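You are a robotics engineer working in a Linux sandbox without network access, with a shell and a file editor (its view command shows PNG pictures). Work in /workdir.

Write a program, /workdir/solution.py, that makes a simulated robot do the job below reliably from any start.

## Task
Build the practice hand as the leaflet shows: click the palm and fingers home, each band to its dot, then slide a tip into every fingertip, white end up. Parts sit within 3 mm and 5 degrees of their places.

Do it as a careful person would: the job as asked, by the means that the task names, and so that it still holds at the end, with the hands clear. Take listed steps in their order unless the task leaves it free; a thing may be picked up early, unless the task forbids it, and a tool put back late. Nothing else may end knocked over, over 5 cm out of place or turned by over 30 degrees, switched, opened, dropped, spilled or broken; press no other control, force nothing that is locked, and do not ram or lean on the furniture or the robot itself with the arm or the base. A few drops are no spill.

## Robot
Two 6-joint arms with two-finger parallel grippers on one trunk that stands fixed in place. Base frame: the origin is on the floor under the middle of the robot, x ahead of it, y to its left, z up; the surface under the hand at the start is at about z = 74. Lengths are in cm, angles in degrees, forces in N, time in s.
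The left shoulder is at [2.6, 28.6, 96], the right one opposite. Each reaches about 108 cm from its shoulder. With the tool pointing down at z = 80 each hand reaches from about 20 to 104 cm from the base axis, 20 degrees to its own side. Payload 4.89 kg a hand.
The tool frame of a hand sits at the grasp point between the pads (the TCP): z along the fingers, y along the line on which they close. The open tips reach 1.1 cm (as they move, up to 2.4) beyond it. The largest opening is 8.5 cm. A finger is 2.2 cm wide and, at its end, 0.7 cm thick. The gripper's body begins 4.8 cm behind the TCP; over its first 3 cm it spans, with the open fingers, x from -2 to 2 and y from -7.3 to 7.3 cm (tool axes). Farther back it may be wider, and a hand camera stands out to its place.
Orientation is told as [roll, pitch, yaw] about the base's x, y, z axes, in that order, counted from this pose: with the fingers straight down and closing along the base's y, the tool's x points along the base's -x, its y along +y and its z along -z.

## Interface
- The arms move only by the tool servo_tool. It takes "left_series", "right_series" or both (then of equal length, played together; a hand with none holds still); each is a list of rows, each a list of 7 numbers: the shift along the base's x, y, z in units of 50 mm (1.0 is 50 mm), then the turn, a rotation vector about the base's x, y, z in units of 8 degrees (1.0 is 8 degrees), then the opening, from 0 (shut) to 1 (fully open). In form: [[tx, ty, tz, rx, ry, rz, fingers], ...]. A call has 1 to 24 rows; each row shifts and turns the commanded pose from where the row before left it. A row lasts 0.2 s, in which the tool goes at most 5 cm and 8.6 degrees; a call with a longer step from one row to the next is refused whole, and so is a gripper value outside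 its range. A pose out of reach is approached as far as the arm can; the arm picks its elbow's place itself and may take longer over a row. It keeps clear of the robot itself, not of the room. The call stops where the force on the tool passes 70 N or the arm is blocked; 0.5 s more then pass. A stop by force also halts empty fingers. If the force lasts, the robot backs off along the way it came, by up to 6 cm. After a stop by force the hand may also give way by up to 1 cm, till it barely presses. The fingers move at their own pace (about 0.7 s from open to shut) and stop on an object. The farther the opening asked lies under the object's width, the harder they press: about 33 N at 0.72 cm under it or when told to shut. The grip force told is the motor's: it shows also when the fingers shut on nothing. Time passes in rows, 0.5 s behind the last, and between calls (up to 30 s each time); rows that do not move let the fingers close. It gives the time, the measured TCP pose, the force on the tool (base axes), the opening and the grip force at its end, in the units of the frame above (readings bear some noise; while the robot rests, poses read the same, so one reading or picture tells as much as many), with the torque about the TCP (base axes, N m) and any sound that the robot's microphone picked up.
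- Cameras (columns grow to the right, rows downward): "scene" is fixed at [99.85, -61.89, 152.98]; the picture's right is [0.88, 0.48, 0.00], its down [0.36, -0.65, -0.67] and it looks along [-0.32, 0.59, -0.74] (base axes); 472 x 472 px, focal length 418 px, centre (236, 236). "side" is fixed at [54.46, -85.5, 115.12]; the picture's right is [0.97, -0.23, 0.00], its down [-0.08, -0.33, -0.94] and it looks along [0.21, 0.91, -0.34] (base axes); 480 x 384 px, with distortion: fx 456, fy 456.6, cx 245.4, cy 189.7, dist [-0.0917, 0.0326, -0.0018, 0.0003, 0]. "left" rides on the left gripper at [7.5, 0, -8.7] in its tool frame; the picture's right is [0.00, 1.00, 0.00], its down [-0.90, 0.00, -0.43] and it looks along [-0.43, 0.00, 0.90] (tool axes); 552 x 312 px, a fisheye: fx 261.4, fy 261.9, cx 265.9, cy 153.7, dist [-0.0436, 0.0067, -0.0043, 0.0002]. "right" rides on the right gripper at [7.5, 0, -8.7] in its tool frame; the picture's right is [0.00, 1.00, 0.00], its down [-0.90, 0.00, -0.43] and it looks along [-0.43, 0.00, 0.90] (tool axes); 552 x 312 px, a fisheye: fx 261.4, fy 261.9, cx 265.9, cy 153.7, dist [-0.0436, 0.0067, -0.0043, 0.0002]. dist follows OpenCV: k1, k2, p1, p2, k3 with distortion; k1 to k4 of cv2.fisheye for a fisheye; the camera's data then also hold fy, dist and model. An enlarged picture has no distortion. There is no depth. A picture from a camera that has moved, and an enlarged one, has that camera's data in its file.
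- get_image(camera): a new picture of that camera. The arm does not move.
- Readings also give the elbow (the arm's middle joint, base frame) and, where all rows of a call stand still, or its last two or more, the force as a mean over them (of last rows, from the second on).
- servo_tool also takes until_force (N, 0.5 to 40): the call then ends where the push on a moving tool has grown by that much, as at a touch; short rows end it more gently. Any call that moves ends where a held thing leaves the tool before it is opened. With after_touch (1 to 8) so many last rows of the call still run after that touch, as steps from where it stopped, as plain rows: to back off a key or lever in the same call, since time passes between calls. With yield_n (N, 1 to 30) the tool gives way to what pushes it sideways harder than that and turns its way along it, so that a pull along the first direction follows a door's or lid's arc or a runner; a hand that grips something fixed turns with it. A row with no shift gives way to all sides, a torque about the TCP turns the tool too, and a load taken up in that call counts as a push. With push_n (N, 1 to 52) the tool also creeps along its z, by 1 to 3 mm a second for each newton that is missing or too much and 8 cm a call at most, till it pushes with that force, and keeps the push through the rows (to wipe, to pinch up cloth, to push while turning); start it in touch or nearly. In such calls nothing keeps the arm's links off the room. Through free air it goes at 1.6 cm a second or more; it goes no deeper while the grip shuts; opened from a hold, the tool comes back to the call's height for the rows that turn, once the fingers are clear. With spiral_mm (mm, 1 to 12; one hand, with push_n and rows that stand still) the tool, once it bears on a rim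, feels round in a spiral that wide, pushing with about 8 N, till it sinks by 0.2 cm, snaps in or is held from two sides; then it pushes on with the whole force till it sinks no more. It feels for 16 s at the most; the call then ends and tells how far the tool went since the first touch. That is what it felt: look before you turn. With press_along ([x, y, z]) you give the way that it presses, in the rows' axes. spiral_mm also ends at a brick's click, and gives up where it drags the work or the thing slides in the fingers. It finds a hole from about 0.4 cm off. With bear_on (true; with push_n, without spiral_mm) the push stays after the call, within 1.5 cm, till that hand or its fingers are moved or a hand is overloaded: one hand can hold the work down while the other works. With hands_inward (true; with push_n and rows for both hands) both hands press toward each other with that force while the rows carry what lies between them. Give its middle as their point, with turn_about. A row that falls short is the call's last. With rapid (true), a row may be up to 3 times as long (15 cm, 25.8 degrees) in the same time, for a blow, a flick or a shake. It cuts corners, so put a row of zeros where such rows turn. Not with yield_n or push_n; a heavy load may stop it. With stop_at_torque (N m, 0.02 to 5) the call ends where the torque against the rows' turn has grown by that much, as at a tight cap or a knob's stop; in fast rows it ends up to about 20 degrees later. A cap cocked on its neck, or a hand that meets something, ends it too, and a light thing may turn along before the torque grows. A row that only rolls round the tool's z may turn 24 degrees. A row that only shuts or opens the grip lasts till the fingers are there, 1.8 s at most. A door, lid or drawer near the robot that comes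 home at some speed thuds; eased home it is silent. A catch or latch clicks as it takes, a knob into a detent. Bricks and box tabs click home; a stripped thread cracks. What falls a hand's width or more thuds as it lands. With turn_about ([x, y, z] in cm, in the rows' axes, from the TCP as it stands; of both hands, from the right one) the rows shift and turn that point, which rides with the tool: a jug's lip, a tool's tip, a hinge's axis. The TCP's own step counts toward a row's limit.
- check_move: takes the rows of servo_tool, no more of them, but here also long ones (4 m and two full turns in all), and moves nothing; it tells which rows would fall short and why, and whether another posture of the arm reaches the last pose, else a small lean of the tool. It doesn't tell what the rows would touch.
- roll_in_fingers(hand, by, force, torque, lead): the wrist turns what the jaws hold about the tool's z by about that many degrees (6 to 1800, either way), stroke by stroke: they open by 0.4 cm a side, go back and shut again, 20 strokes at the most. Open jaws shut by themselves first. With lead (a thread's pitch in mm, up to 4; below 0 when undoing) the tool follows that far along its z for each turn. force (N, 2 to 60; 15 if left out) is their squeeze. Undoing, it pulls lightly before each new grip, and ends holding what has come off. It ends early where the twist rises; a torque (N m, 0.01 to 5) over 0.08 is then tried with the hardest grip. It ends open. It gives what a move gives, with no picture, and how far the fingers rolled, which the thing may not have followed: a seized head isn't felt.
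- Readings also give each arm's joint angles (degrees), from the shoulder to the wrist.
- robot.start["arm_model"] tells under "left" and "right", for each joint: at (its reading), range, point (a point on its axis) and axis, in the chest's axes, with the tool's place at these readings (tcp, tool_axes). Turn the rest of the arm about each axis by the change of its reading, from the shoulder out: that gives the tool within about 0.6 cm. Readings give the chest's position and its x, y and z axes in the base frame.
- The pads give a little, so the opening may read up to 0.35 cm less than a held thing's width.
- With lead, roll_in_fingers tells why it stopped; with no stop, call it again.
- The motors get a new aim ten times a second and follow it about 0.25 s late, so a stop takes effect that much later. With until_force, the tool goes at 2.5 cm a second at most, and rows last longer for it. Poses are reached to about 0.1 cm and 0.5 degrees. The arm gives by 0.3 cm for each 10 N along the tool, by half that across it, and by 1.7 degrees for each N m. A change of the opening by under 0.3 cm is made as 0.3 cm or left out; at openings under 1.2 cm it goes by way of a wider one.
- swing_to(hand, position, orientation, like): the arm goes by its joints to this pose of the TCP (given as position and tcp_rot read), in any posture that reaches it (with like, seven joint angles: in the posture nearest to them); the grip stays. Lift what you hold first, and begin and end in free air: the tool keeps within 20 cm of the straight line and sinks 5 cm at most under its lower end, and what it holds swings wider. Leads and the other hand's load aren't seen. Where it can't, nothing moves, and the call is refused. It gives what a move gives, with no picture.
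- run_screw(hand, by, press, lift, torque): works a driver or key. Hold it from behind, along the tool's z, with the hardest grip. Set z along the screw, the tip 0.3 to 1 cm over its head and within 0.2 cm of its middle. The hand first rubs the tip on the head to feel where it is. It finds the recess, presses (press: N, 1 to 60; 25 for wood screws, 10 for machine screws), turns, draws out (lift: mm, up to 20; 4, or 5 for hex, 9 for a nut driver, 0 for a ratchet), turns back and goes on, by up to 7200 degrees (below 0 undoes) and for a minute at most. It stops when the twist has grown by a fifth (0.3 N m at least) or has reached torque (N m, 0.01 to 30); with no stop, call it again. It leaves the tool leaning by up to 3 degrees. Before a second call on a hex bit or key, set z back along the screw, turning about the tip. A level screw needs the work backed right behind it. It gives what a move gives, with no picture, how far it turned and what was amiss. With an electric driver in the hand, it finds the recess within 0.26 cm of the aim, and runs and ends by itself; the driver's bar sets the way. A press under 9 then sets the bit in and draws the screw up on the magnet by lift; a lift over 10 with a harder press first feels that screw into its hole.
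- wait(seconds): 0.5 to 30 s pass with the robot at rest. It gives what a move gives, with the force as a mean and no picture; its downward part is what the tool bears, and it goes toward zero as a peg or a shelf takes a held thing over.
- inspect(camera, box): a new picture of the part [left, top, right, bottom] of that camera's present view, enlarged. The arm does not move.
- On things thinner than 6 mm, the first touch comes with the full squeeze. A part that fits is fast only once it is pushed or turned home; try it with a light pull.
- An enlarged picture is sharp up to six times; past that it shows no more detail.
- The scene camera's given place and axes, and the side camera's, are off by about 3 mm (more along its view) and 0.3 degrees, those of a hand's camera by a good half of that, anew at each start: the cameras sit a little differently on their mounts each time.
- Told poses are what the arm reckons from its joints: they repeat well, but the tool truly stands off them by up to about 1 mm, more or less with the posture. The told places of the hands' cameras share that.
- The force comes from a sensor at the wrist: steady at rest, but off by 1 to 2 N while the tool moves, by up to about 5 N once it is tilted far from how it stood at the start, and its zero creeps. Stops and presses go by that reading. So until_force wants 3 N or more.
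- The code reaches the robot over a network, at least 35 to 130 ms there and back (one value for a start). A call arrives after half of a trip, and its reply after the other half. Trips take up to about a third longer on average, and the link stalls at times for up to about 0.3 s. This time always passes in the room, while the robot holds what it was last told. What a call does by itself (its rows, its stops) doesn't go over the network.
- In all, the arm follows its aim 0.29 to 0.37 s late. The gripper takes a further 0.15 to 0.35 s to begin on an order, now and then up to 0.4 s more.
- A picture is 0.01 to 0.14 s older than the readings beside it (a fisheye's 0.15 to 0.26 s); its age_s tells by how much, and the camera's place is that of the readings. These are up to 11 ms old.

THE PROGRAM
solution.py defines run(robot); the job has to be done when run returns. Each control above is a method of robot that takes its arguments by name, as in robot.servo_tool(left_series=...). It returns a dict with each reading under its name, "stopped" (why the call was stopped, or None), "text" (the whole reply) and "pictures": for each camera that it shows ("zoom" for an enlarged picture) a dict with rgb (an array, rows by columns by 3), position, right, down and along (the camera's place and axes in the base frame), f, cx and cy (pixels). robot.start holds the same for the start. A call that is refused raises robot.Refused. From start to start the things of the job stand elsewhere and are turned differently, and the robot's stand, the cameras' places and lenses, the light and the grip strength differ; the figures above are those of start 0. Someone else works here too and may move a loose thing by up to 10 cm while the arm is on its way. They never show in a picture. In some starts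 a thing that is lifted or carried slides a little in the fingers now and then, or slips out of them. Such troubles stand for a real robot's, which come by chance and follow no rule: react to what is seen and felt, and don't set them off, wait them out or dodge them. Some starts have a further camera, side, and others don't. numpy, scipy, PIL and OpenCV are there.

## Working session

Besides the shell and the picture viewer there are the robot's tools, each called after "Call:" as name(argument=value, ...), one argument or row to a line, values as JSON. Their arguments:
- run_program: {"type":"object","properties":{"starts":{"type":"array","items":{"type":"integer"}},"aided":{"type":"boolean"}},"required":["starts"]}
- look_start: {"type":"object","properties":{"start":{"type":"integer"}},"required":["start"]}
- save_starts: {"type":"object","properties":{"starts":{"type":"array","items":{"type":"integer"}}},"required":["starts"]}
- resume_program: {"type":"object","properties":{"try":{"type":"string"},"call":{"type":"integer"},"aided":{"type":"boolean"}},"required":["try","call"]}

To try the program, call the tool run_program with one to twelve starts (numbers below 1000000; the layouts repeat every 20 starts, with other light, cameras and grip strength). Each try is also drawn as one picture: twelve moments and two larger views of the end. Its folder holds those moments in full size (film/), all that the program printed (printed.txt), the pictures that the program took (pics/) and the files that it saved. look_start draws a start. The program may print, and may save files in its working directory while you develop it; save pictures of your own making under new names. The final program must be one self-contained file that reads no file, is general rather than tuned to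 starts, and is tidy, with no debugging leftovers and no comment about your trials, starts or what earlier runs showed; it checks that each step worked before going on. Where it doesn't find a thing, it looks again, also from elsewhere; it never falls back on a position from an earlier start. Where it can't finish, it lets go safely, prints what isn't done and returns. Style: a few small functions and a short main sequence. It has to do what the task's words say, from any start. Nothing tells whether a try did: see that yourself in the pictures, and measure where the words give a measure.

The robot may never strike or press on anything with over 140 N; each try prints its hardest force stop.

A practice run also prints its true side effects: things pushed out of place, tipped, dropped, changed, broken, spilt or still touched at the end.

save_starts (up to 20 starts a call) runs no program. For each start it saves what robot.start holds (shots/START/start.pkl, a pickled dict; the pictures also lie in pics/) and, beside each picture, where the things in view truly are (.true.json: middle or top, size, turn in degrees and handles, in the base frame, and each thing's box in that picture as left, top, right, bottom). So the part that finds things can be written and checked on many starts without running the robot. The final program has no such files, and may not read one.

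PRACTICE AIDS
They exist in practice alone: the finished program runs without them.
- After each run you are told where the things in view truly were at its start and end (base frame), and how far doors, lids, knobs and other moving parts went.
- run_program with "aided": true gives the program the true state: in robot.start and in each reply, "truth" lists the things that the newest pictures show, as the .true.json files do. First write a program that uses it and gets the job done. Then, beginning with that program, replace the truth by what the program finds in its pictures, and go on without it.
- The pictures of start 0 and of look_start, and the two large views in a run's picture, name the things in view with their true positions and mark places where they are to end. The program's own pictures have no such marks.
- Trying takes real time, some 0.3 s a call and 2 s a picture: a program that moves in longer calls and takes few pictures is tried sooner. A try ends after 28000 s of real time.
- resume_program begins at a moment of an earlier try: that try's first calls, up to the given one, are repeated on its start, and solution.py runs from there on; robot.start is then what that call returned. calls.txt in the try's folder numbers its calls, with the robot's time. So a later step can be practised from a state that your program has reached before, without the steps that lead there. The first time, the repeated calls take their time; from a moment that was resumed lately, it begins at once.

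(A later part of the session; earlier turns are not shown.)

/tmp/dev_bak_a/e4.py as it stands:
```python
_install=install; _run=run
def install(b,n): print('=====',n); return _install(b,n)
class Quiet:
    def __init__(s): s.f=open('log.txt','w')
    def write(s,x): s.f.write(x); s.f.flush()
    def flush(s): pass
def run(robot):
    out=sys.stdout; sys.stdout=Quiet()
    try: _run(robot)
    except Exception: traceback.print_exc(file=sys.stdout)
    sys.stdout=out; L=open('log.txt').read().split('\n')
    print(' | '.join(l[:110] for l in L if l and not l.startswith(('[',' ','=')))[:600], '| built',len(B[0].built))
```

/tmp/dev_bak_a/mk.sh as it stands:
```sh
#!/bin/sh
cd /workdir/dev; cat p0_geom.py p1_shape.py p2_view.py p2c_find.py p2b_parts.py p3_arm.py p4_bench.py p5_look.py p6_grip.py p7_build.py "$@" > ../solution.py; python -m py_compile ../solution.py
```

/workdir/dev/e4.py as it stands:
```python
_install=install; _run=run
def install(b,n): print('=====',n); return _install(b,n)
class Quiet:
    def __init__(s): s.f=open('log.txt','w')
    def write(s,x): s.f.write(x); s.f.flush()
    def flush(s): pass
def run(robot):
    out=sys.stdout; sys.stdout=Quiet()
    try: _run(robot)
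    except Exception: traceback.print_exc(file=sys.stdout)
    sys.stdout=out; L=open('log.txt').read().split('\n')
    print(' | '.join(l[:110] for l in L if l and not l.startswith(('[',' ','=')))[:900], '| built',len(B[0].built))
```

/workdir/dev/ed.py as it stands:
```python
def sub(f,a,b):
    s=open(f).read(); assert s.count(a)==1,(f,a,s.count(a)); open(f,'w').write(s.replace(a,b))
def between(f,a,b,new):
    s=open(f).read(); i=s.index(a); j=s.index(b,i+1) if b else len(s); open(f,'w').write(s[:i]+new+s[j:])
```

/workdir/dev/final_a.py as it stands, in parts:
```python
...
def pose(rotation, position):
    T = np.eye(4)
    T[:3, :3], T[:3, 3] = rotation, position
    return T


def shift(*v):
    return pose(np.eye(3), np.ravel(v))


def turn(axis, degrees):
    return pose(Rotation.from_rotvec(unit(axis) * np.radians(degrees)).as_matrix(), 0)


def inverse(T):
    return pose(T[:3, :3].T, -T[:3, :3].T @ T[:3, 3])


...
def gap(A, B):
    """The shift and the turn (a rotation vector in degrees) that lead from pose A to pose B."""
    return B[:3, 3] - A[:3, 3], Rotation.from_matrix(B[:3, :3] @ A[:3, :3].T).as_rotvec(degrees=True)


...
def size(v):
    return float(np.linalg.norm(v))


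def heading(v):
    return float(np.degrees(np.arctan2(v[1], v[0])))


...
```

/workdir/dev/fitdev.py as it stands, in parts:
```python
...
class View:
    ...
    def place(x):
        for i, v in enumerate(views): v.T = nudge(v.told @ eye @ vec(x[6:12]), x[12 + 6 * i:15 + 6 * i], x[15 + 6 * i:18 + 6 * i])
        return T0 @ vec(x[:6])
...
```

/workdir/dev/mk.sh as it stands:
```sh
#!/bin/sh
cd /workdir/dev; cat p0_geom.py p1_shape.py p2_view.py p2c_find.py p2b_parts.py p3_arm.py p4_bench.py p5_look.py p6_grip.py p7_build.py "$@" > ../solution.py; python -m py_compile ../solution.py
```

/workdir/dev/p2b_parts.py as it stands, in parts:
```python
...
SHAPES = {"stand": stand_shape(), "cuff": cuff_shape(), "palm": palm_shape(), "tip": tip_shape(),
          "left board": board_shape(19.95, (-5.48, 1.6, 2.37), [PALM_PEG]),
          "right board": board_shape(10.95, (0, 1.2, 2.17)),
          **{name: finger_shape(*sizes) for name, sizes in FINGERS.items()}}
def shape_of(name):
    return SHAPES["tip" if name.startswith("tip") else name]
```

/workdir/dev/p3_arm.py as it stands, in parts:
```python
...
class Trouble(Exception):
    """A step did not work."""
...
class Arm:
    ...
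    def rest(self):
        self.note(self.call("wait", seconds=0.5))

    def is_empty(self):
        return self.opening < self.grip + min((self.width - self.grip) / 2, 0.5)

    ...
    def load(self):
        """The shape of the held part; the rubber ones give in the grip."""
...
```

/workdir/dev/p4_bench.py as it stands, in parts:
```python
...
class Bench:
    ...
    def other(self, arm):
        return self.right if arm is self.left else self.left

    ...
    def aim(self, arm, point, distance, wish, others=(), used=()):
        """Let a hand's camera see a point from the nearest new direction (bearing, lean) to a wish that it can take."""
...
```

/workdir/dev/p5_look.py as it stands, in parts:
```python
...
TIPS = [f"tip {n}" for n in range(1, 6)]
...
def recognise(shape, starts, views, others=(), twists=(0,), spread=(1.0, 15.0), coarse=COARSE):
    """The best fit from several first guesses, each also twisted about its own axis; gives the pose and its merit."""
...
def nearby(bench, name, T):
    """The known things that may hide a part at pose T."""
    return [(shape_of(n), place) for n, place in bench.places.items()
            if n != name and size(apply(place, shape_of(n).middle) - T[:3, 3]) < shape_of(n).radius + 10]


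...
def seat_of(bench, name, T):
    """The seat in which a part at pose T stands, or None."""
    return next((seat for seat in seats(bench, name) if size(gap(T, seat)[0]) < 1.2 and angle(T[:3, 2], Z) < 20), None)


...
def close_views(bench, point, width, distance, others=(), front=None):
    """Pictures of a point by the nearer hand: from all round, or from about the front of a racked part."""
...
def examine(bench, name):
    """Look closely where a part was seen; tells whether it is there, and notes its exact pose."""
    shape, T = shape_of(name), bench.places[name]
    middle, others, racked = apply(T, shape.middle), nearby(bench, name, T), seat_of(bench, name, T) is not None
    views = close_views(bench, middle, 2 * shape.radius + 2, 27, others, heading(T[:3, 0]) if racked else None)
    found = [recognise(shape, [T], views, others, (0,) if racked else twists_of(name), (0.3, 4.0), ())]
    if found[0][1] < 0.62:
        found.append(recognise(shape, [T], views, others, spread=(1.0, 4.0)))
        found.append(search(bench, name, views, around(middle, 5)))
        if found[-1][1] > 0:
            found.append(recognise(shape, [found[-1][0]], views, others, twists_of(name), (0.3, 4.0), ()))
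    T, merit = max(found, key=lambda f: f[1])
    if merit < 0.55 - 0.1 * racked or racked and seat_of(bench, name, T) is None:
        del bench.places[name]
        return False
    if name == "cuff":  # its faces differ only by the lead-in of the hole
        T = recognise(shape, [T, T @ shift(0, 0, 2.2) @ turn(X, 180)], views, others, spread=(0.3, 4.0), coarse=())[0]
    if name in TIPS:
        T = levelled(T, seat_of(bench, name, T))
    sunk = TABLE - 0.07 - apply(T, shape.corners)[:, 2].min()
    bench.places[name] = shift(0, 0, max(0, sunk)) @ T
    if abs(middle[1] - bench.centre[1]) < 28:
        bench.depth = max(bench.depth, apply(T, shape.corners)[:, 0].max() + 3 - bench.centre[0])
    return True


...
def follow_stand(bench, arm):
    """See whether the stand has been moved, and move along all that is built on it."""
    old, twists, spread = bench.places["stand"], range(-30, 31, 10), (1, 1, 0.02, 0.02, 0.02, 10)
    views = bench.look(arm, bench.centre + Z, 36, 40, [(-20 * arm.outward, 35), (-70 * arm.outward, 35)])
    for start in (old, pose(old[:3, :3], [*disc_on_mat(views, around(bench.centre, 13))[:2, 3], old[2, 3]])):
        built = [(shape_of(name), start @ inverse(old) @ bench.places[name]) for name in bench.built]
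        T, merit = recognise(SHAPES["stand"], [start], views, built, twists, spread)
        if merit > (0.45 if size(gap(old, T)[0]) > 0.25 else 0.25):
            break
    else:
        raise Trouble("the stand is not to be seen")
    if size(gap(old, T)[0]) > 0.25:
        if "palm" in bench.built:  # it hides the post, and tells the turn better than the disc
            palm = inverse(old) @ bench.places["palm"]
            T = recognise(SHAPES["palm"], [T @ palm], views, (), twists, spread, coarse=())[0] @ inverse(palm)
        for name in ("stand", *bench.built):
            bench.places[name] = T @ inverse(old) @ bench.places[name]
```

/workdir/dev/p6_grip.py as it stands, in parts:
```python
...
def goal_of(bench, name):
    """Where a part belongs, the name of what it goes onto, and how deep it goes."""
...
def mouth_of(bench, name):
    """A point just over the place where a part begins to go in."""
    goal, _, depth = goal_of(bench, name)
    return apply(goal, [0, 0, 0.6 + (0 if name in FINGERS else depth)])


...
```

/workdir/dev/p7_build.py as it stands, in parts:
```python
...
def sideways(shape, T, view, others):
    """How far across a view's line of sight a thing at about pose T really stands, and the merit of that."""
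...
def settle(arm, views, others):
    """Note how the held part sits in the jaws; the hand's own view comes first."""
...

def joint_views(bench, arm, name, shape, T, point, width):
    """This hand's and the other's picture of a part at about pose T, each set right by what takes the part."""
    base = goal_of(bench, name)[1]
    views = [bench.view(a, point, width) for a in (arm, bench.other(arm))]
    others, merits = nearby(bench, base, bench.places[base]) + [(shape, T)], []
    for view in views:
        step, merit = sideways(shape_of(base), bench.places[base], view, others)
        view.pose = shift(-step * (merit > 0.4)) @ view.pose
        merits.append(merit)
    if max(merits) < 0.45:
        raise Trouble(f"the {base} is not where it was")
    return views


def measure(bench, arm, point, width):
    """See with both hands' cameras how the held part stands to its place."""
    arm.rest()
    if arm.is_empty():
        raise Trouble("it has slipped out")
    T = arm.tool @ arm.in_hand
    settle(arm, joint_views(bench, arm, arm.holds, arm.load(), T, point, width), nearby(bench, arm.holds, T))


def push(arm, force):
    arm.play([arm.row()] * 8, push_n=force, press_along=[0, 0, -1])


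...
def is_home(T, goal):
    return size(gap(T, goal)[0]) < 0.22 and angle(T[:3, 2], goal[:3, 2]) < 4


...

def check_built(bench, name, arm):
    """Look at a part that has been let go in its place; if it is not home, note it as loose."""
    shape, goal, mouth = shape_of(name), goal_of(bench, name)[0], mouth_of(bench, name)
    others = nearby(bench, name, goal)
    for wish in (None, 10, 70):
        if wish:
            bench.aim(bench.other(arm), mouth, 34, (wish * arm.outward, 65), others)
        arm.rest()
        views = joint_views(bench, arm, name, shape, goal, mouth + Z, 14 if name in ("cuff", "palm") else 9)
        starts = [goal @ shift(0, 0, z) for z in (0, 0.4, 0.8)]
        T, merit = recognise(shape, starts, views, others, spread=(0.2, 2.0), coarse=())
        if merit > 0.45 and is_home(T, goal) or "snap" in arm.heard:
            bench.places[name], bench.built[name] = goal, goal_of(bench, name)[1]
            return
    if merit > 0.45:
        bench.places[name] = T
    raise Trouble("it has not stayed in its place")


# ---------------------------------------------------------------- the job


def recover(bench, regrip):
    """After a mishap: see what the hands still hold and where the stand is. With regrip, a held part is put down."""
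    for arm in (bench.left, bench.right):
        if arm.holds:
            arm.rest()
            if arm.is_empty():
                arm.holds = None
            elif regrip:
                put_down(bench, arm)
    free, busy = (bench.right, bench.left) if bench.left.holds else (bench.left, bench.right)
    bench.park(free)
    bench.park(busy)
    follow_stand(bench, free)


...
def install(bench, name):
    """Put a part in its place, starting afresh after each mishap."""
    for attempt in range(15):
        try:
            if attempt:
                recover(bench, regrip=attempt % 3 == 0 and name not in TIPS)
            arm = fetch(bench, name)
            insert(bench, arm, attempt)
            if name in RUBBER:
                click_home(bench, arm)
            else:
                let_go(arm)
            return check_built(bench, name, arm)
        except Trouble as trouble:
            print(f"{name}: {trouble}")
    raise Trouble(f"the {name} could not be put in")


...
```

```bash
cd /workdir/dev; python - <<'EOF'
from ed import *
sub('p5_look.py','''    """See whether the stand has been moved, and move along all that is built on it."""''','''    """See whether the stand has been moved or turned, and take along all that is built on it."""''')
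between('p5_look.py','''    if size(gap(old, T)[0]) > 0.25:
        if "palm" in bench.built:''',None,'''    if "palm" in bench.built:  # it hides the post, and tells the turn better than the disc
        palm, unturned = inverse(old) @ bench.places["palm"], pose(old[:3, :3], T[:3, 3])
        seen, merit = recognise(SHAPES["palm"], [unturned @ palm, T @ palm], views, (), twists, spread, coarse=())
        T = seen @ inverse(palm) if merit > 0.4 else unturned
    step, spin = gap(old, T)
    if size(step) > 0.25 or size(spin) > 0.8:
        for name in ("stand", *bench.built):
            bench.places[name] = T @ inverse(old) @ bench.places[name]
''')
between('p7_build.py','def joint_views(','def push(','''def joint_views(bench, arm, name, shape, T, point, width):
    """This hand's and the other's picture of a part at about pose T, each set right by what takes the part;
    also tells whether that showed where it should."""
    base = goal_of(bench, name)[1]
    views = [bench.view(a, point, width) for a in (arm, bench.other(arm))]
    others, merits = nearby(bench, base, bench.places[base]) + [(shape, T)], []
    for view in views:
        step, merit = sideways(shape_of(base), bench.places[base], view, others)
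        view.pose = shift(-step * (merit > 0.4)) @ view.pose
        merits.append(merit)
    return views, max(merits) > 0.45


def measure(bench, arm, point, width):
    """See with both hands' cameras how the held part stands to its place."""
    arm.rest()
    if arm.is_empty():
        raise Trouble("it has slipped out")
    T = arm.tool @ arm.in_hand
    views, steady = joint_views(bench, arm, arm.holds, arm.load(), T, point, width)
    if not steady:
        raise Trouble(f"the {goal_of(bench, arm.holds)[1]} is not where it was")
    settle(arm, views, nearby(bench, arm.holds, T))


''')
between('p7_build.py','def check_built(','# ---------------------------------------------------------------- the job','''def note_built(bench, name):
    bench.places[name], bench.built[name], _ = goal_of(bench, name)


def check_built(bench, name, arm):
    """Look at a part that has been let go in its place; if it is not home, note it as loose."""
    shape, goal, mouth = shape_of(name), goal_of(bench, name)[0], mouth_of(bench, name)
    others = nearby(bench, name, goal)
    for wish in (None, 10, 70):
        if wish:
            bench.aim(bench.other(arm), mouth, 34, (wish * arm.outward, 65), others)
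        arm.rest()
        views, _ = joint_views(bench, arm, name, shape, goal, mouth + Z, 14 if name in ("cuff", "palm") else 9)
        starts = [goal @ shift(0, 0, z) for z in (0, 0.4, 0.8)]
        T, merit = recognise(shape, starts, views, others, spread=(0.2, 2.0), coarse=())
        if merit > 0.45 and is_home(T, goal) or "snap" in arm.heard:
            return note_built(bench, name)
        bench.places[name] = T if merit > 0.45 else goal
    raise Trouble("it does not show in its place")


def home_after_all(bench, name):
    """Whether a fresh look shows a part home that was left at its place."""
    goal = goal_of(bench, name)[0]
    left_there = name in bench.places and size(gap(bench.places[name], goal)[0]) < 1
    return left_there and examine(bench, name) and is_home(bench.places[name], goal)


''')
sub('p7_build.py','''                recover(bench, regrip=attempt % 3 == 0 and name not in TIPS)
''','''                recover(bench, regrip=attempt % 3 == 0 and name not in TIPS)
                if home_after_all(bench, name):
                    return note_built(bench, name)
''')
EOF
grep -n "def nearby" -A5 p5_look.py; sed -n '/^def goal_of/,/^def mouth_of/p' p6_grip.py | head -14; awk 'length>120' p[0-7]*.py; cat p2b_parts.py | sed -n 1,85p
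```

```text
38:def nearby(bench, name, T):
39-    """The known things that may hide a part at pose T."""
40-    return [(shape_of(n), place) for n, place in bench.places.items()
41-            if n != name and size(apply(place, shape_of(n).middle) - T[:3, 3]) < shape_of(n).radius + 10]
42-
43-
def goal_of(bench, name):
    """Where a part belongs, the name of what it goes onto, and how deep it goes."""
    if name in ("cuff", "palm"):
        base, offset, depth = ("stand", (0, 0, 1.6), 4.6) if name == "cuff" else ("stand", (0, 0, 3.8), 2.4)
    elif name in FINGERS:
        base, offset, depth = "palm", SOCKETS[name], 1.4
    else:
        base = bench.built.get(name) or next(finger for finger in TIP_ORDER if finger not in bench.built.values())
        offset, depth = (NAIL_BED - SLOT_WIDTH / 2, 0, FINGERS[base][1] - BED_LENGTH - SLOT_DEPTH), SLOT_DEPTH
    return bench.places[base] @ shift(offset), base, depth


def mouth_of(bench, name):


# ---------------------------------------------------------------- the kit (cm; z up as built, the front faces -x)

POST_KEY, PEG_KEY = (2.81, 1.68, 1.8), (1.1, 0.66, 0.9)
SOCKETS = {"thumb": (0, 5.8, 5.2), "index": (0, 3.3, 9.8), "middle": (0, 1.1, 9.8),
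           "ring": (0, -1.1, 9.8), "little": (0, -3.3, 9.8)}
FINGERS = {"thumb": ("red", 5.8, 1.02), "index": ("yellow", 7.4, 0.9), "middle": ("green", 8.2, 0.9),
           "ring": ("blue", 7.6, 0.875), "little": ("purple", 6.0, 0.85)}  # band, length, radius
RUBBER = ("palm", *FINGERS)
NAIL_BED, BED_LENGTH, SLOT_WIDTH, SLOT_DEPTH = -0.175, 1.5, 0.245, 0.8
TIP_ORDER = ["thumb", "little", "index", "ring", "middle"]  # the lowest first, so that no tip stands in the way


def stand_shape():
    disc = [oval(r, r, z, corners=48) for r, z in [(6.2, 0), (6.2, 1.3), (5.9, 1.6)]]
    post = [key(POST_KEY, 1.6), key(POST_KEY, 6.0), key(POST_KEY, 6.2, -0.2)]
    arrow = np.array([[-5.5, 0, 1.62], [-3.8, -0.9, 1.62], [-3.8, 0.9, 1.62]])
    return Shape([("gloss", disc), ("white", post)], [(arrow, Z)])


def cuff_shape():
    rings = [oval(2.3 - cut, 3.0 - cut, z) for cut, z in [(0.15, 0), (0, 0.15), (0, 2.05), (0.15, 2.2)]]
    lead_in = [(key(POST_KEY, 0, 0.185), -Z), (key(POST_KEY, 0.15, 0.035), -Z)]
    return Shape([("gold", rings)], [(key(POST_KEY, 2.2, 0.085), Z), *lead_in])


def finger_shape(band, length, radius):
    """A finger with its keyed peg, its coloured collar, and the flat nail bed with the slot at its foot."""
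    def ring(z, part, flat):
        edge = np.arccos(max(-1, NAIL_BED / (part * radius)))
        a = np.r_[np.linspace(-edge, edge, 15), np.linspace(edge, 2 * np.pi - edge, 11)[1:-1]]
        points = np.c_[part * radius * np.cos(a), part * radius * np.sin(a), np.full(len(a), z)]
        return np.maximum(points, [NAIL_BED if flat else -9, -9, -9])

    step = length - BED_LENGTH
    shaft = [(0.57, 1.017), (0.245 * length, 0.963), (0.39 * length, 1.033), (0.51 * length, 0.958),
             (0.6 * length, 0.978), (step, 0.966)]
    end = [(step + 0.002, 0.966), (length - 0.86, 0.92), (length - 0.53, 0.845), (length - 0.23, 0.68),
           (length - 0.03, 0.33)]
    body = [ring(*r, False) for r in shaft] + [ring(*r, True) for r in end]
    collar = [oval(radius + 0.02, radius + 0.02, z, corners=24) for z in (0, 0.57)]
    peg = [key(PEG_KEY, -1.4, -0.12), key(PEG_KEY, -1.28), key(PEG_KEY, 0)]
    slot = key((1.15, 1.15, SLOT_WIDTH), step, x=NAIL_BED - SLOT_WIDTH / 2)
    shape = Shape([("skin", body), (band, collar), ("white", peg)], [(slot, Z)])
    upright = np.ptp(shape.faces[band][..., 2], axis=1) > 0
    shape.faces[band] = shape.faces[band][upright]  # the collar's ends do not have its colour
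    return shape


def palm_shape():
    body = [oval(rx, ry, z, power=power) for z, rx, ry, power in [
        (0, 1.9, 2.6, 2.2), (1.2, 1.9, 2.65, 2.2), (2.6, 1.85, 3.0, 2.3), (4.2, 1.75, 3.8, 2.6), (6.2, 1.6, 4.25, 3.0),
        (8.2, 1.45, 4.5, 3.6), (9.6, 1.28, 4.56, 4.5), (9.8, 1.1, 4.36, 4.6)]]
    lobe = [oval(rx, ry, z, y=y, corners=24) for z, rx, ry, y in [
        (1.2, 0.9, 0.65, 2.13), (2.4, 1.47, 1.67, 2.93), (3.65, 1.45, 1.95, 4.22), (4.64, 1.35, 1.68, 5.34),
        (5.2, 1.15, 1.15, 5.8)]]
    marks = [(key(PEG_KEY, z - sunk, 0.143 - sunk, x, y), Z) for x, y, z in SOCKETS.values() for sunk in (0, 0.12)]
    return Shape([("skin", body), ("skin", lobe)], marks + [(key(POST_KEY, 0, 0.235), -Z)])


def tip_shape():
    def rings(*sizes):
        return [oval(0.085 * ry / 0.55, ry, z, power=3.0, corners=16) for z, ry in sizes]

    return Shape([("pink", rings((0, 0.37), (0.2, 0.55), (2.8, 0.55))),
                  ("white", rings((2.8, 0.55), (3.54, 0.55), (3.89, 0.455), (4, 0.27)))])


def board_shape(depth, rack, extras=()):
    """A parts board with its rack (x, half depth, height) and whatever else stands on it."""
    x, half, height = rack
    plate, rail = [slab(depth / 2, 13, z, 0.8) for z in (0, 0.8)], [slab(half, 12.2, z, 0.3, x) for z in (0.8, height)]
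    return Shape([("wood", rings) for rings in (plate, rail, *extras)])


PALM_PEG = [key((2.7, 1.62, 1.73), z, grow, 5, -4) for z, grow in [(0.8, 0), (2.4, 0), (2.6, -0.2)]]
SHAPES = {"stand": stand_shape(), "cuff": cuff_shape(), "palm": palm_shape(), "tip": tip_shape(),
          "left board": board_shape(19.95, (-5.48, 1.6, 2.37), [PALM_PEG]),
          "right board": board_shape(10.95, (0, 1.2, 2.17)),
          **{name: finger_shape(*sizes) for name, sizes in FINGERS.items()}}


def shape_of(name):
    return SHAPES["tip" if name.startswith("tip") else name]
```

```bash
cd /workdir/dev; python - <<'EOF'
from ed import *
between('p7_build.py','def note_built(','# ---------------------------------------------------------------- the job','''def views_of_place(bench, name, arm):
    """Sets of pictures of a part's place: as the hands stand, from elsewhere, and after a fresh look at the stand."""
    goal, mouth, width = goal_of(bench, name)[0], mouth_of(bench, name), 14 if name in ("cuff", "palm") else 9
    for wish in (None, 10, 70):
        if wish:
            bench.aim(bench.other(arm), mouth, 34, (wish * arm.outward, 65), nearby(bench, name, goal))
        arm.rest()
        yield joint_views(bench, arm, name, shape_of(name), goal, mouth + Z, width)[0]
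    recover(bench)
    goal = goal_of(bench, name)[0]
    yield close_views(bench, mouth_of(bench, name) + Z, width, 27, nearby(bench, name, goal), heading(goal[:3, 0]))


def check_built(bench, name, arm):
    """Look at a part that has been let go in its place; if it is not home, note it as loose."""
    for views in views_of_place(bench, name, arm):
        goal, base, _ = goal_of(bench, name)
        starts = [goal @ shift(0, 0, z) for z in (0, 0.4, 0.8)]
        T, merit = recognise(shape_of(name), starts, views, nearby(bench, name, goal), spread=(0.2, 2.0), coarse=())
        if merit > 0.45 and is_home(T, goal) or "snap" in arm.heard:
            bench.places[name], bench.built[name] = goal, base
            return
        if merit > 0.45:
            bench.places[name] = T
    raise Trouble("it has not stayed in its place")


''')
sub('p7_build.py','''                if home_after_all(bench, name):
                    return note_built(bench, name)
''','')
sub('p7_build.py','def recover(bench, regrip):','def recover(bench, regrip=False):')
sub('p5_look.py','''    if merit < 0.55 - 0.1 * racked or racked and seat_of(bench, name, T) is None:
''','''    twin = name in TIPS and any(size(gap(T, bench.places[n])[0]) < 0.7 for n in bench.built if n in TIPS)
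    if merit < 0.55 - 0.1 * racked or racked and seat_of(bench, name, T) is None or twin:
''')
EOF
cat > turn_test.py <<'EOF'
# belief is turned after the thumb and after the second tip; first three check rounds are spoiled for the cuff and tips 
_inst2=install
def install(b,n):
    r=_inst2(b,n)
    k=len(b.built)
    if k in (3,9):
        S=b.places['stand']; D=S@turn(Z,2.5 if k==3 else -3)@inverse(S)
        for m in ('stand',*b.built): b.places[m]=D@b.places[m]
        print('TURNED belief')
    return r
_vop=views_of_place
def views_of_place(b,n,arm):
    for i,v in enumerate(_vop(b,n,arm)):
        if i==3 or len(b.built) not in (0,7,10,11): yield v
_fs=follow_stand
def follow_stand(b,arm):
    _fs(b,arm); print('stand at',b.centre,round(heading(b.places['stand'][:3,0]),2))
EOF
./mk.sh dbg.py e4.py turn_test.py; awk 'length>120' p[0-7]*.py
```

```text
(no output)
```

Call:
run_program(
  starts=[173,175],
)

```text
start 173: the program ran to its end; ended at 1260 s after 683 calls; force stops 0; side effects: none; picture: runs/050_start173/film.png
truly, at the start (base frame, cm): hand stand middle [73.3, -1.0, 77.1], turned -90.0 degrees; gold wrist cuff middle [72.3, 44.0, 75.1], turned 2.0 degrees; long french tip middle [74.9, -21.0, 77.0], turned -102.0 degrees; long french tip middle [73.9, -25.9, 77.0], turned -102.0 degrees; long french tip middle [73.1, -30.8, 77.0], turned -102.0 degrees; long french tip middle [72.1, -35.7, 77.0], turned -102.0 degrees; long french tip middle [70.9, -40.6, 77.0], turned -102.0 degrees; practice palm middle [77.6, 25.4, 79.7], turned -26.0 degrees; practice thumb middle [60.1, 26.1, 75.8], turned -82.0 degrees; index finger middle [63.8, 18.2, 79.4], turned -90.0 degrees; middle finger middle [63.8, 23.2,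 79.8], turned -90.0 degrees; ring finger middle [63.8, 38.2, 79.5], turned -90.0 degrees; little finger middle [63.8, 28.2, 78.7], turned -90.0 degrees; left practice hand parts board middle [69.3, 28.2, 75.3], turned -90.0 degrees; right practice hand parts board middle [73.0, -30.8, 75.1], turned -102.0 degrees
truly, at the end (base frame, cm): hand stand middle [73.3, -1.0, 77.1], turned -90.0 degrees; gold wrist cuff middle [73.3, -1.0, 76.7], turned -90.0 degrees; long french tip middle [73.0, 0.1, 95.5], turned -90.0 degrees; long french tip middle [73.0, -2.1, 94.9], turned -93.0 degrees; long french tip middle [73.0, 2.3, 94.7], turned -92.0 degrees; long french tip middle [73.0, -4.3, 93.3], turned -89.0 degrees; long french tip middle [73.0, 4.8, 88.5], turned -90.0 degrees; practice palm middle [73.3, 0.3, 82.7], turned -90.0 degrees; practice thumb middle [73.3, 4.8, 85.2], turned -90.0 degrees; index finger middle [73.3, 2.3, 90.6], turned -90.0 degrees; middle finger middle [73.3, 0.1, 91.0], turned -90.0 degrees; ring finger middle [73.3, -2.1, 90.7], turned -90.0 degrees; little finger middle [73.3, -4.3, 89.9], turned -90.0 degrees; left practice hand parts board middle [69.4, 28.2, 75.3], turned -90.0 degrees; right practice hand parts board middle [72.9, -30.8, 75.1], turned -102.0 degrees
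stand at [73.31 -1.04 73.91] 0.02 | TURNED belief | index: the palm is not where it was | stand at [73.31 -1.06 73.9 ] -0.05 | stand at [73.31 -1.06 73.9 ] -0.05 | TURNED belief | stand at [73.33 -1.09 73.93] -0.54 | stand at [73.33 -1.09 73.93] -0.54 | built 12

start 175: the program ran to its end; ended at 1363 s after 721 calls; force stops 0; side effects: none; picture: runs/050_start175/film.png
truly, at the start (base frame, cm): hand stand middle [73.3, -1.0, 77.1], turned -90.0 degrees; gold wrist cuff middle [76.2, 44.6, 75.1], turned -116.0 degrees; long french tip middle [61.7, -20.0, 77.0], turned -84.0 degrees; long french tip middle [62.2, -24.9, 77.0], turned -84.0 degrees; long french tip middle [62.8, -29.9, 77.0], turned -84.0 degrees; long french tip middle [63.4, -34.9, 77.0], turned -84.0 degrees; long french tip middle [63.7, -39.9, 77.0], turned -84.0 degrees; practice palm middle [74.8, 19.5, 76.5], turned -101.0 degrees; practice thumb middle [52.5, 21.6, 75.0], turned -23.0 degrees; index finger middle [63.8, 18.2, 79.4], turned -90.0 degrees; middle finger middle [63.8, 23.2, 79.8], turned -90.0 degrees; ring finger middle [63.8, 38.2, 79.5], turned -90.0 degrees; little finger middle [63.8, 28.2, 78.7], turned -90.0 degrees; right practice hand parts board middle [62.8, -29.9, 75.1], turned -84.0 degrees; left practice hand parts board middle [69.3, 28.2, 75.3], turned -90.0 degrees
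truly, at the end (base frame, cm): hand stand middle [73.3, -1.0, 77.1], turned -90.0 degrees; gold wrist cuff middle [73.3, -1.0, 76.7], turned -90.0 degrees; long french tip middle [73.0, 0.1, 95.5], turned -90.0 degrees; long french tip middle [73.0, -2.1, 94.9], turned -93.0 degrees; long french tip middle [73.0, 2.4, 94.7], turned -93.0 degrees; long french tip middle [73.0, -4.3, 93.3], turned -90.0 degrees; long french tip middle [73.0, 4.8, 88.5], turned -90.0 degrees; practice palm middle [73.3, 0.3, 82.7], turned -90.0 degrees; practice thumb middle [73.3, 4.8, 85.2], turned -90.0 degrees; index finger middle [73.3, 2.3, 90.6], turned -90.0 degrees; middle finger middle [73.3, 0.1, 91.0], turned -90.0 degrees; ring finger middle [73.3, -2.1, 90.7], turned -91.0 degrees; little finger middle [73.3, -4.3, 89.9], turned -90.0 degrees; right practice hand parts board middle [62.6, -29.9, 75.1], turned -84.0 degrees; left practice hand parts board middle [69.4, 28.2, 75.3], turned -90.0 degrees
cuff: it is no longer where it was | stand at [73.44 -0.94 73.94] 0.09 | stand at [73.44 -0.94 73.94] 0.09 | TURNED belief | index: the palm is not where it was | stand at [73.49 -0.91 73.96] -0.1 | stand at [73.49 -0.91 73.96] -0.1 | TURNED belief | stand at [73.49 -0.91 73.99] -0.57 | stand at [73.49 -0.91 73.99] -0.57 | built 12
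```

```bash
cd /workdir/dev; ./mk.sh dbg.py e4.py
```

```text
(no output)
```

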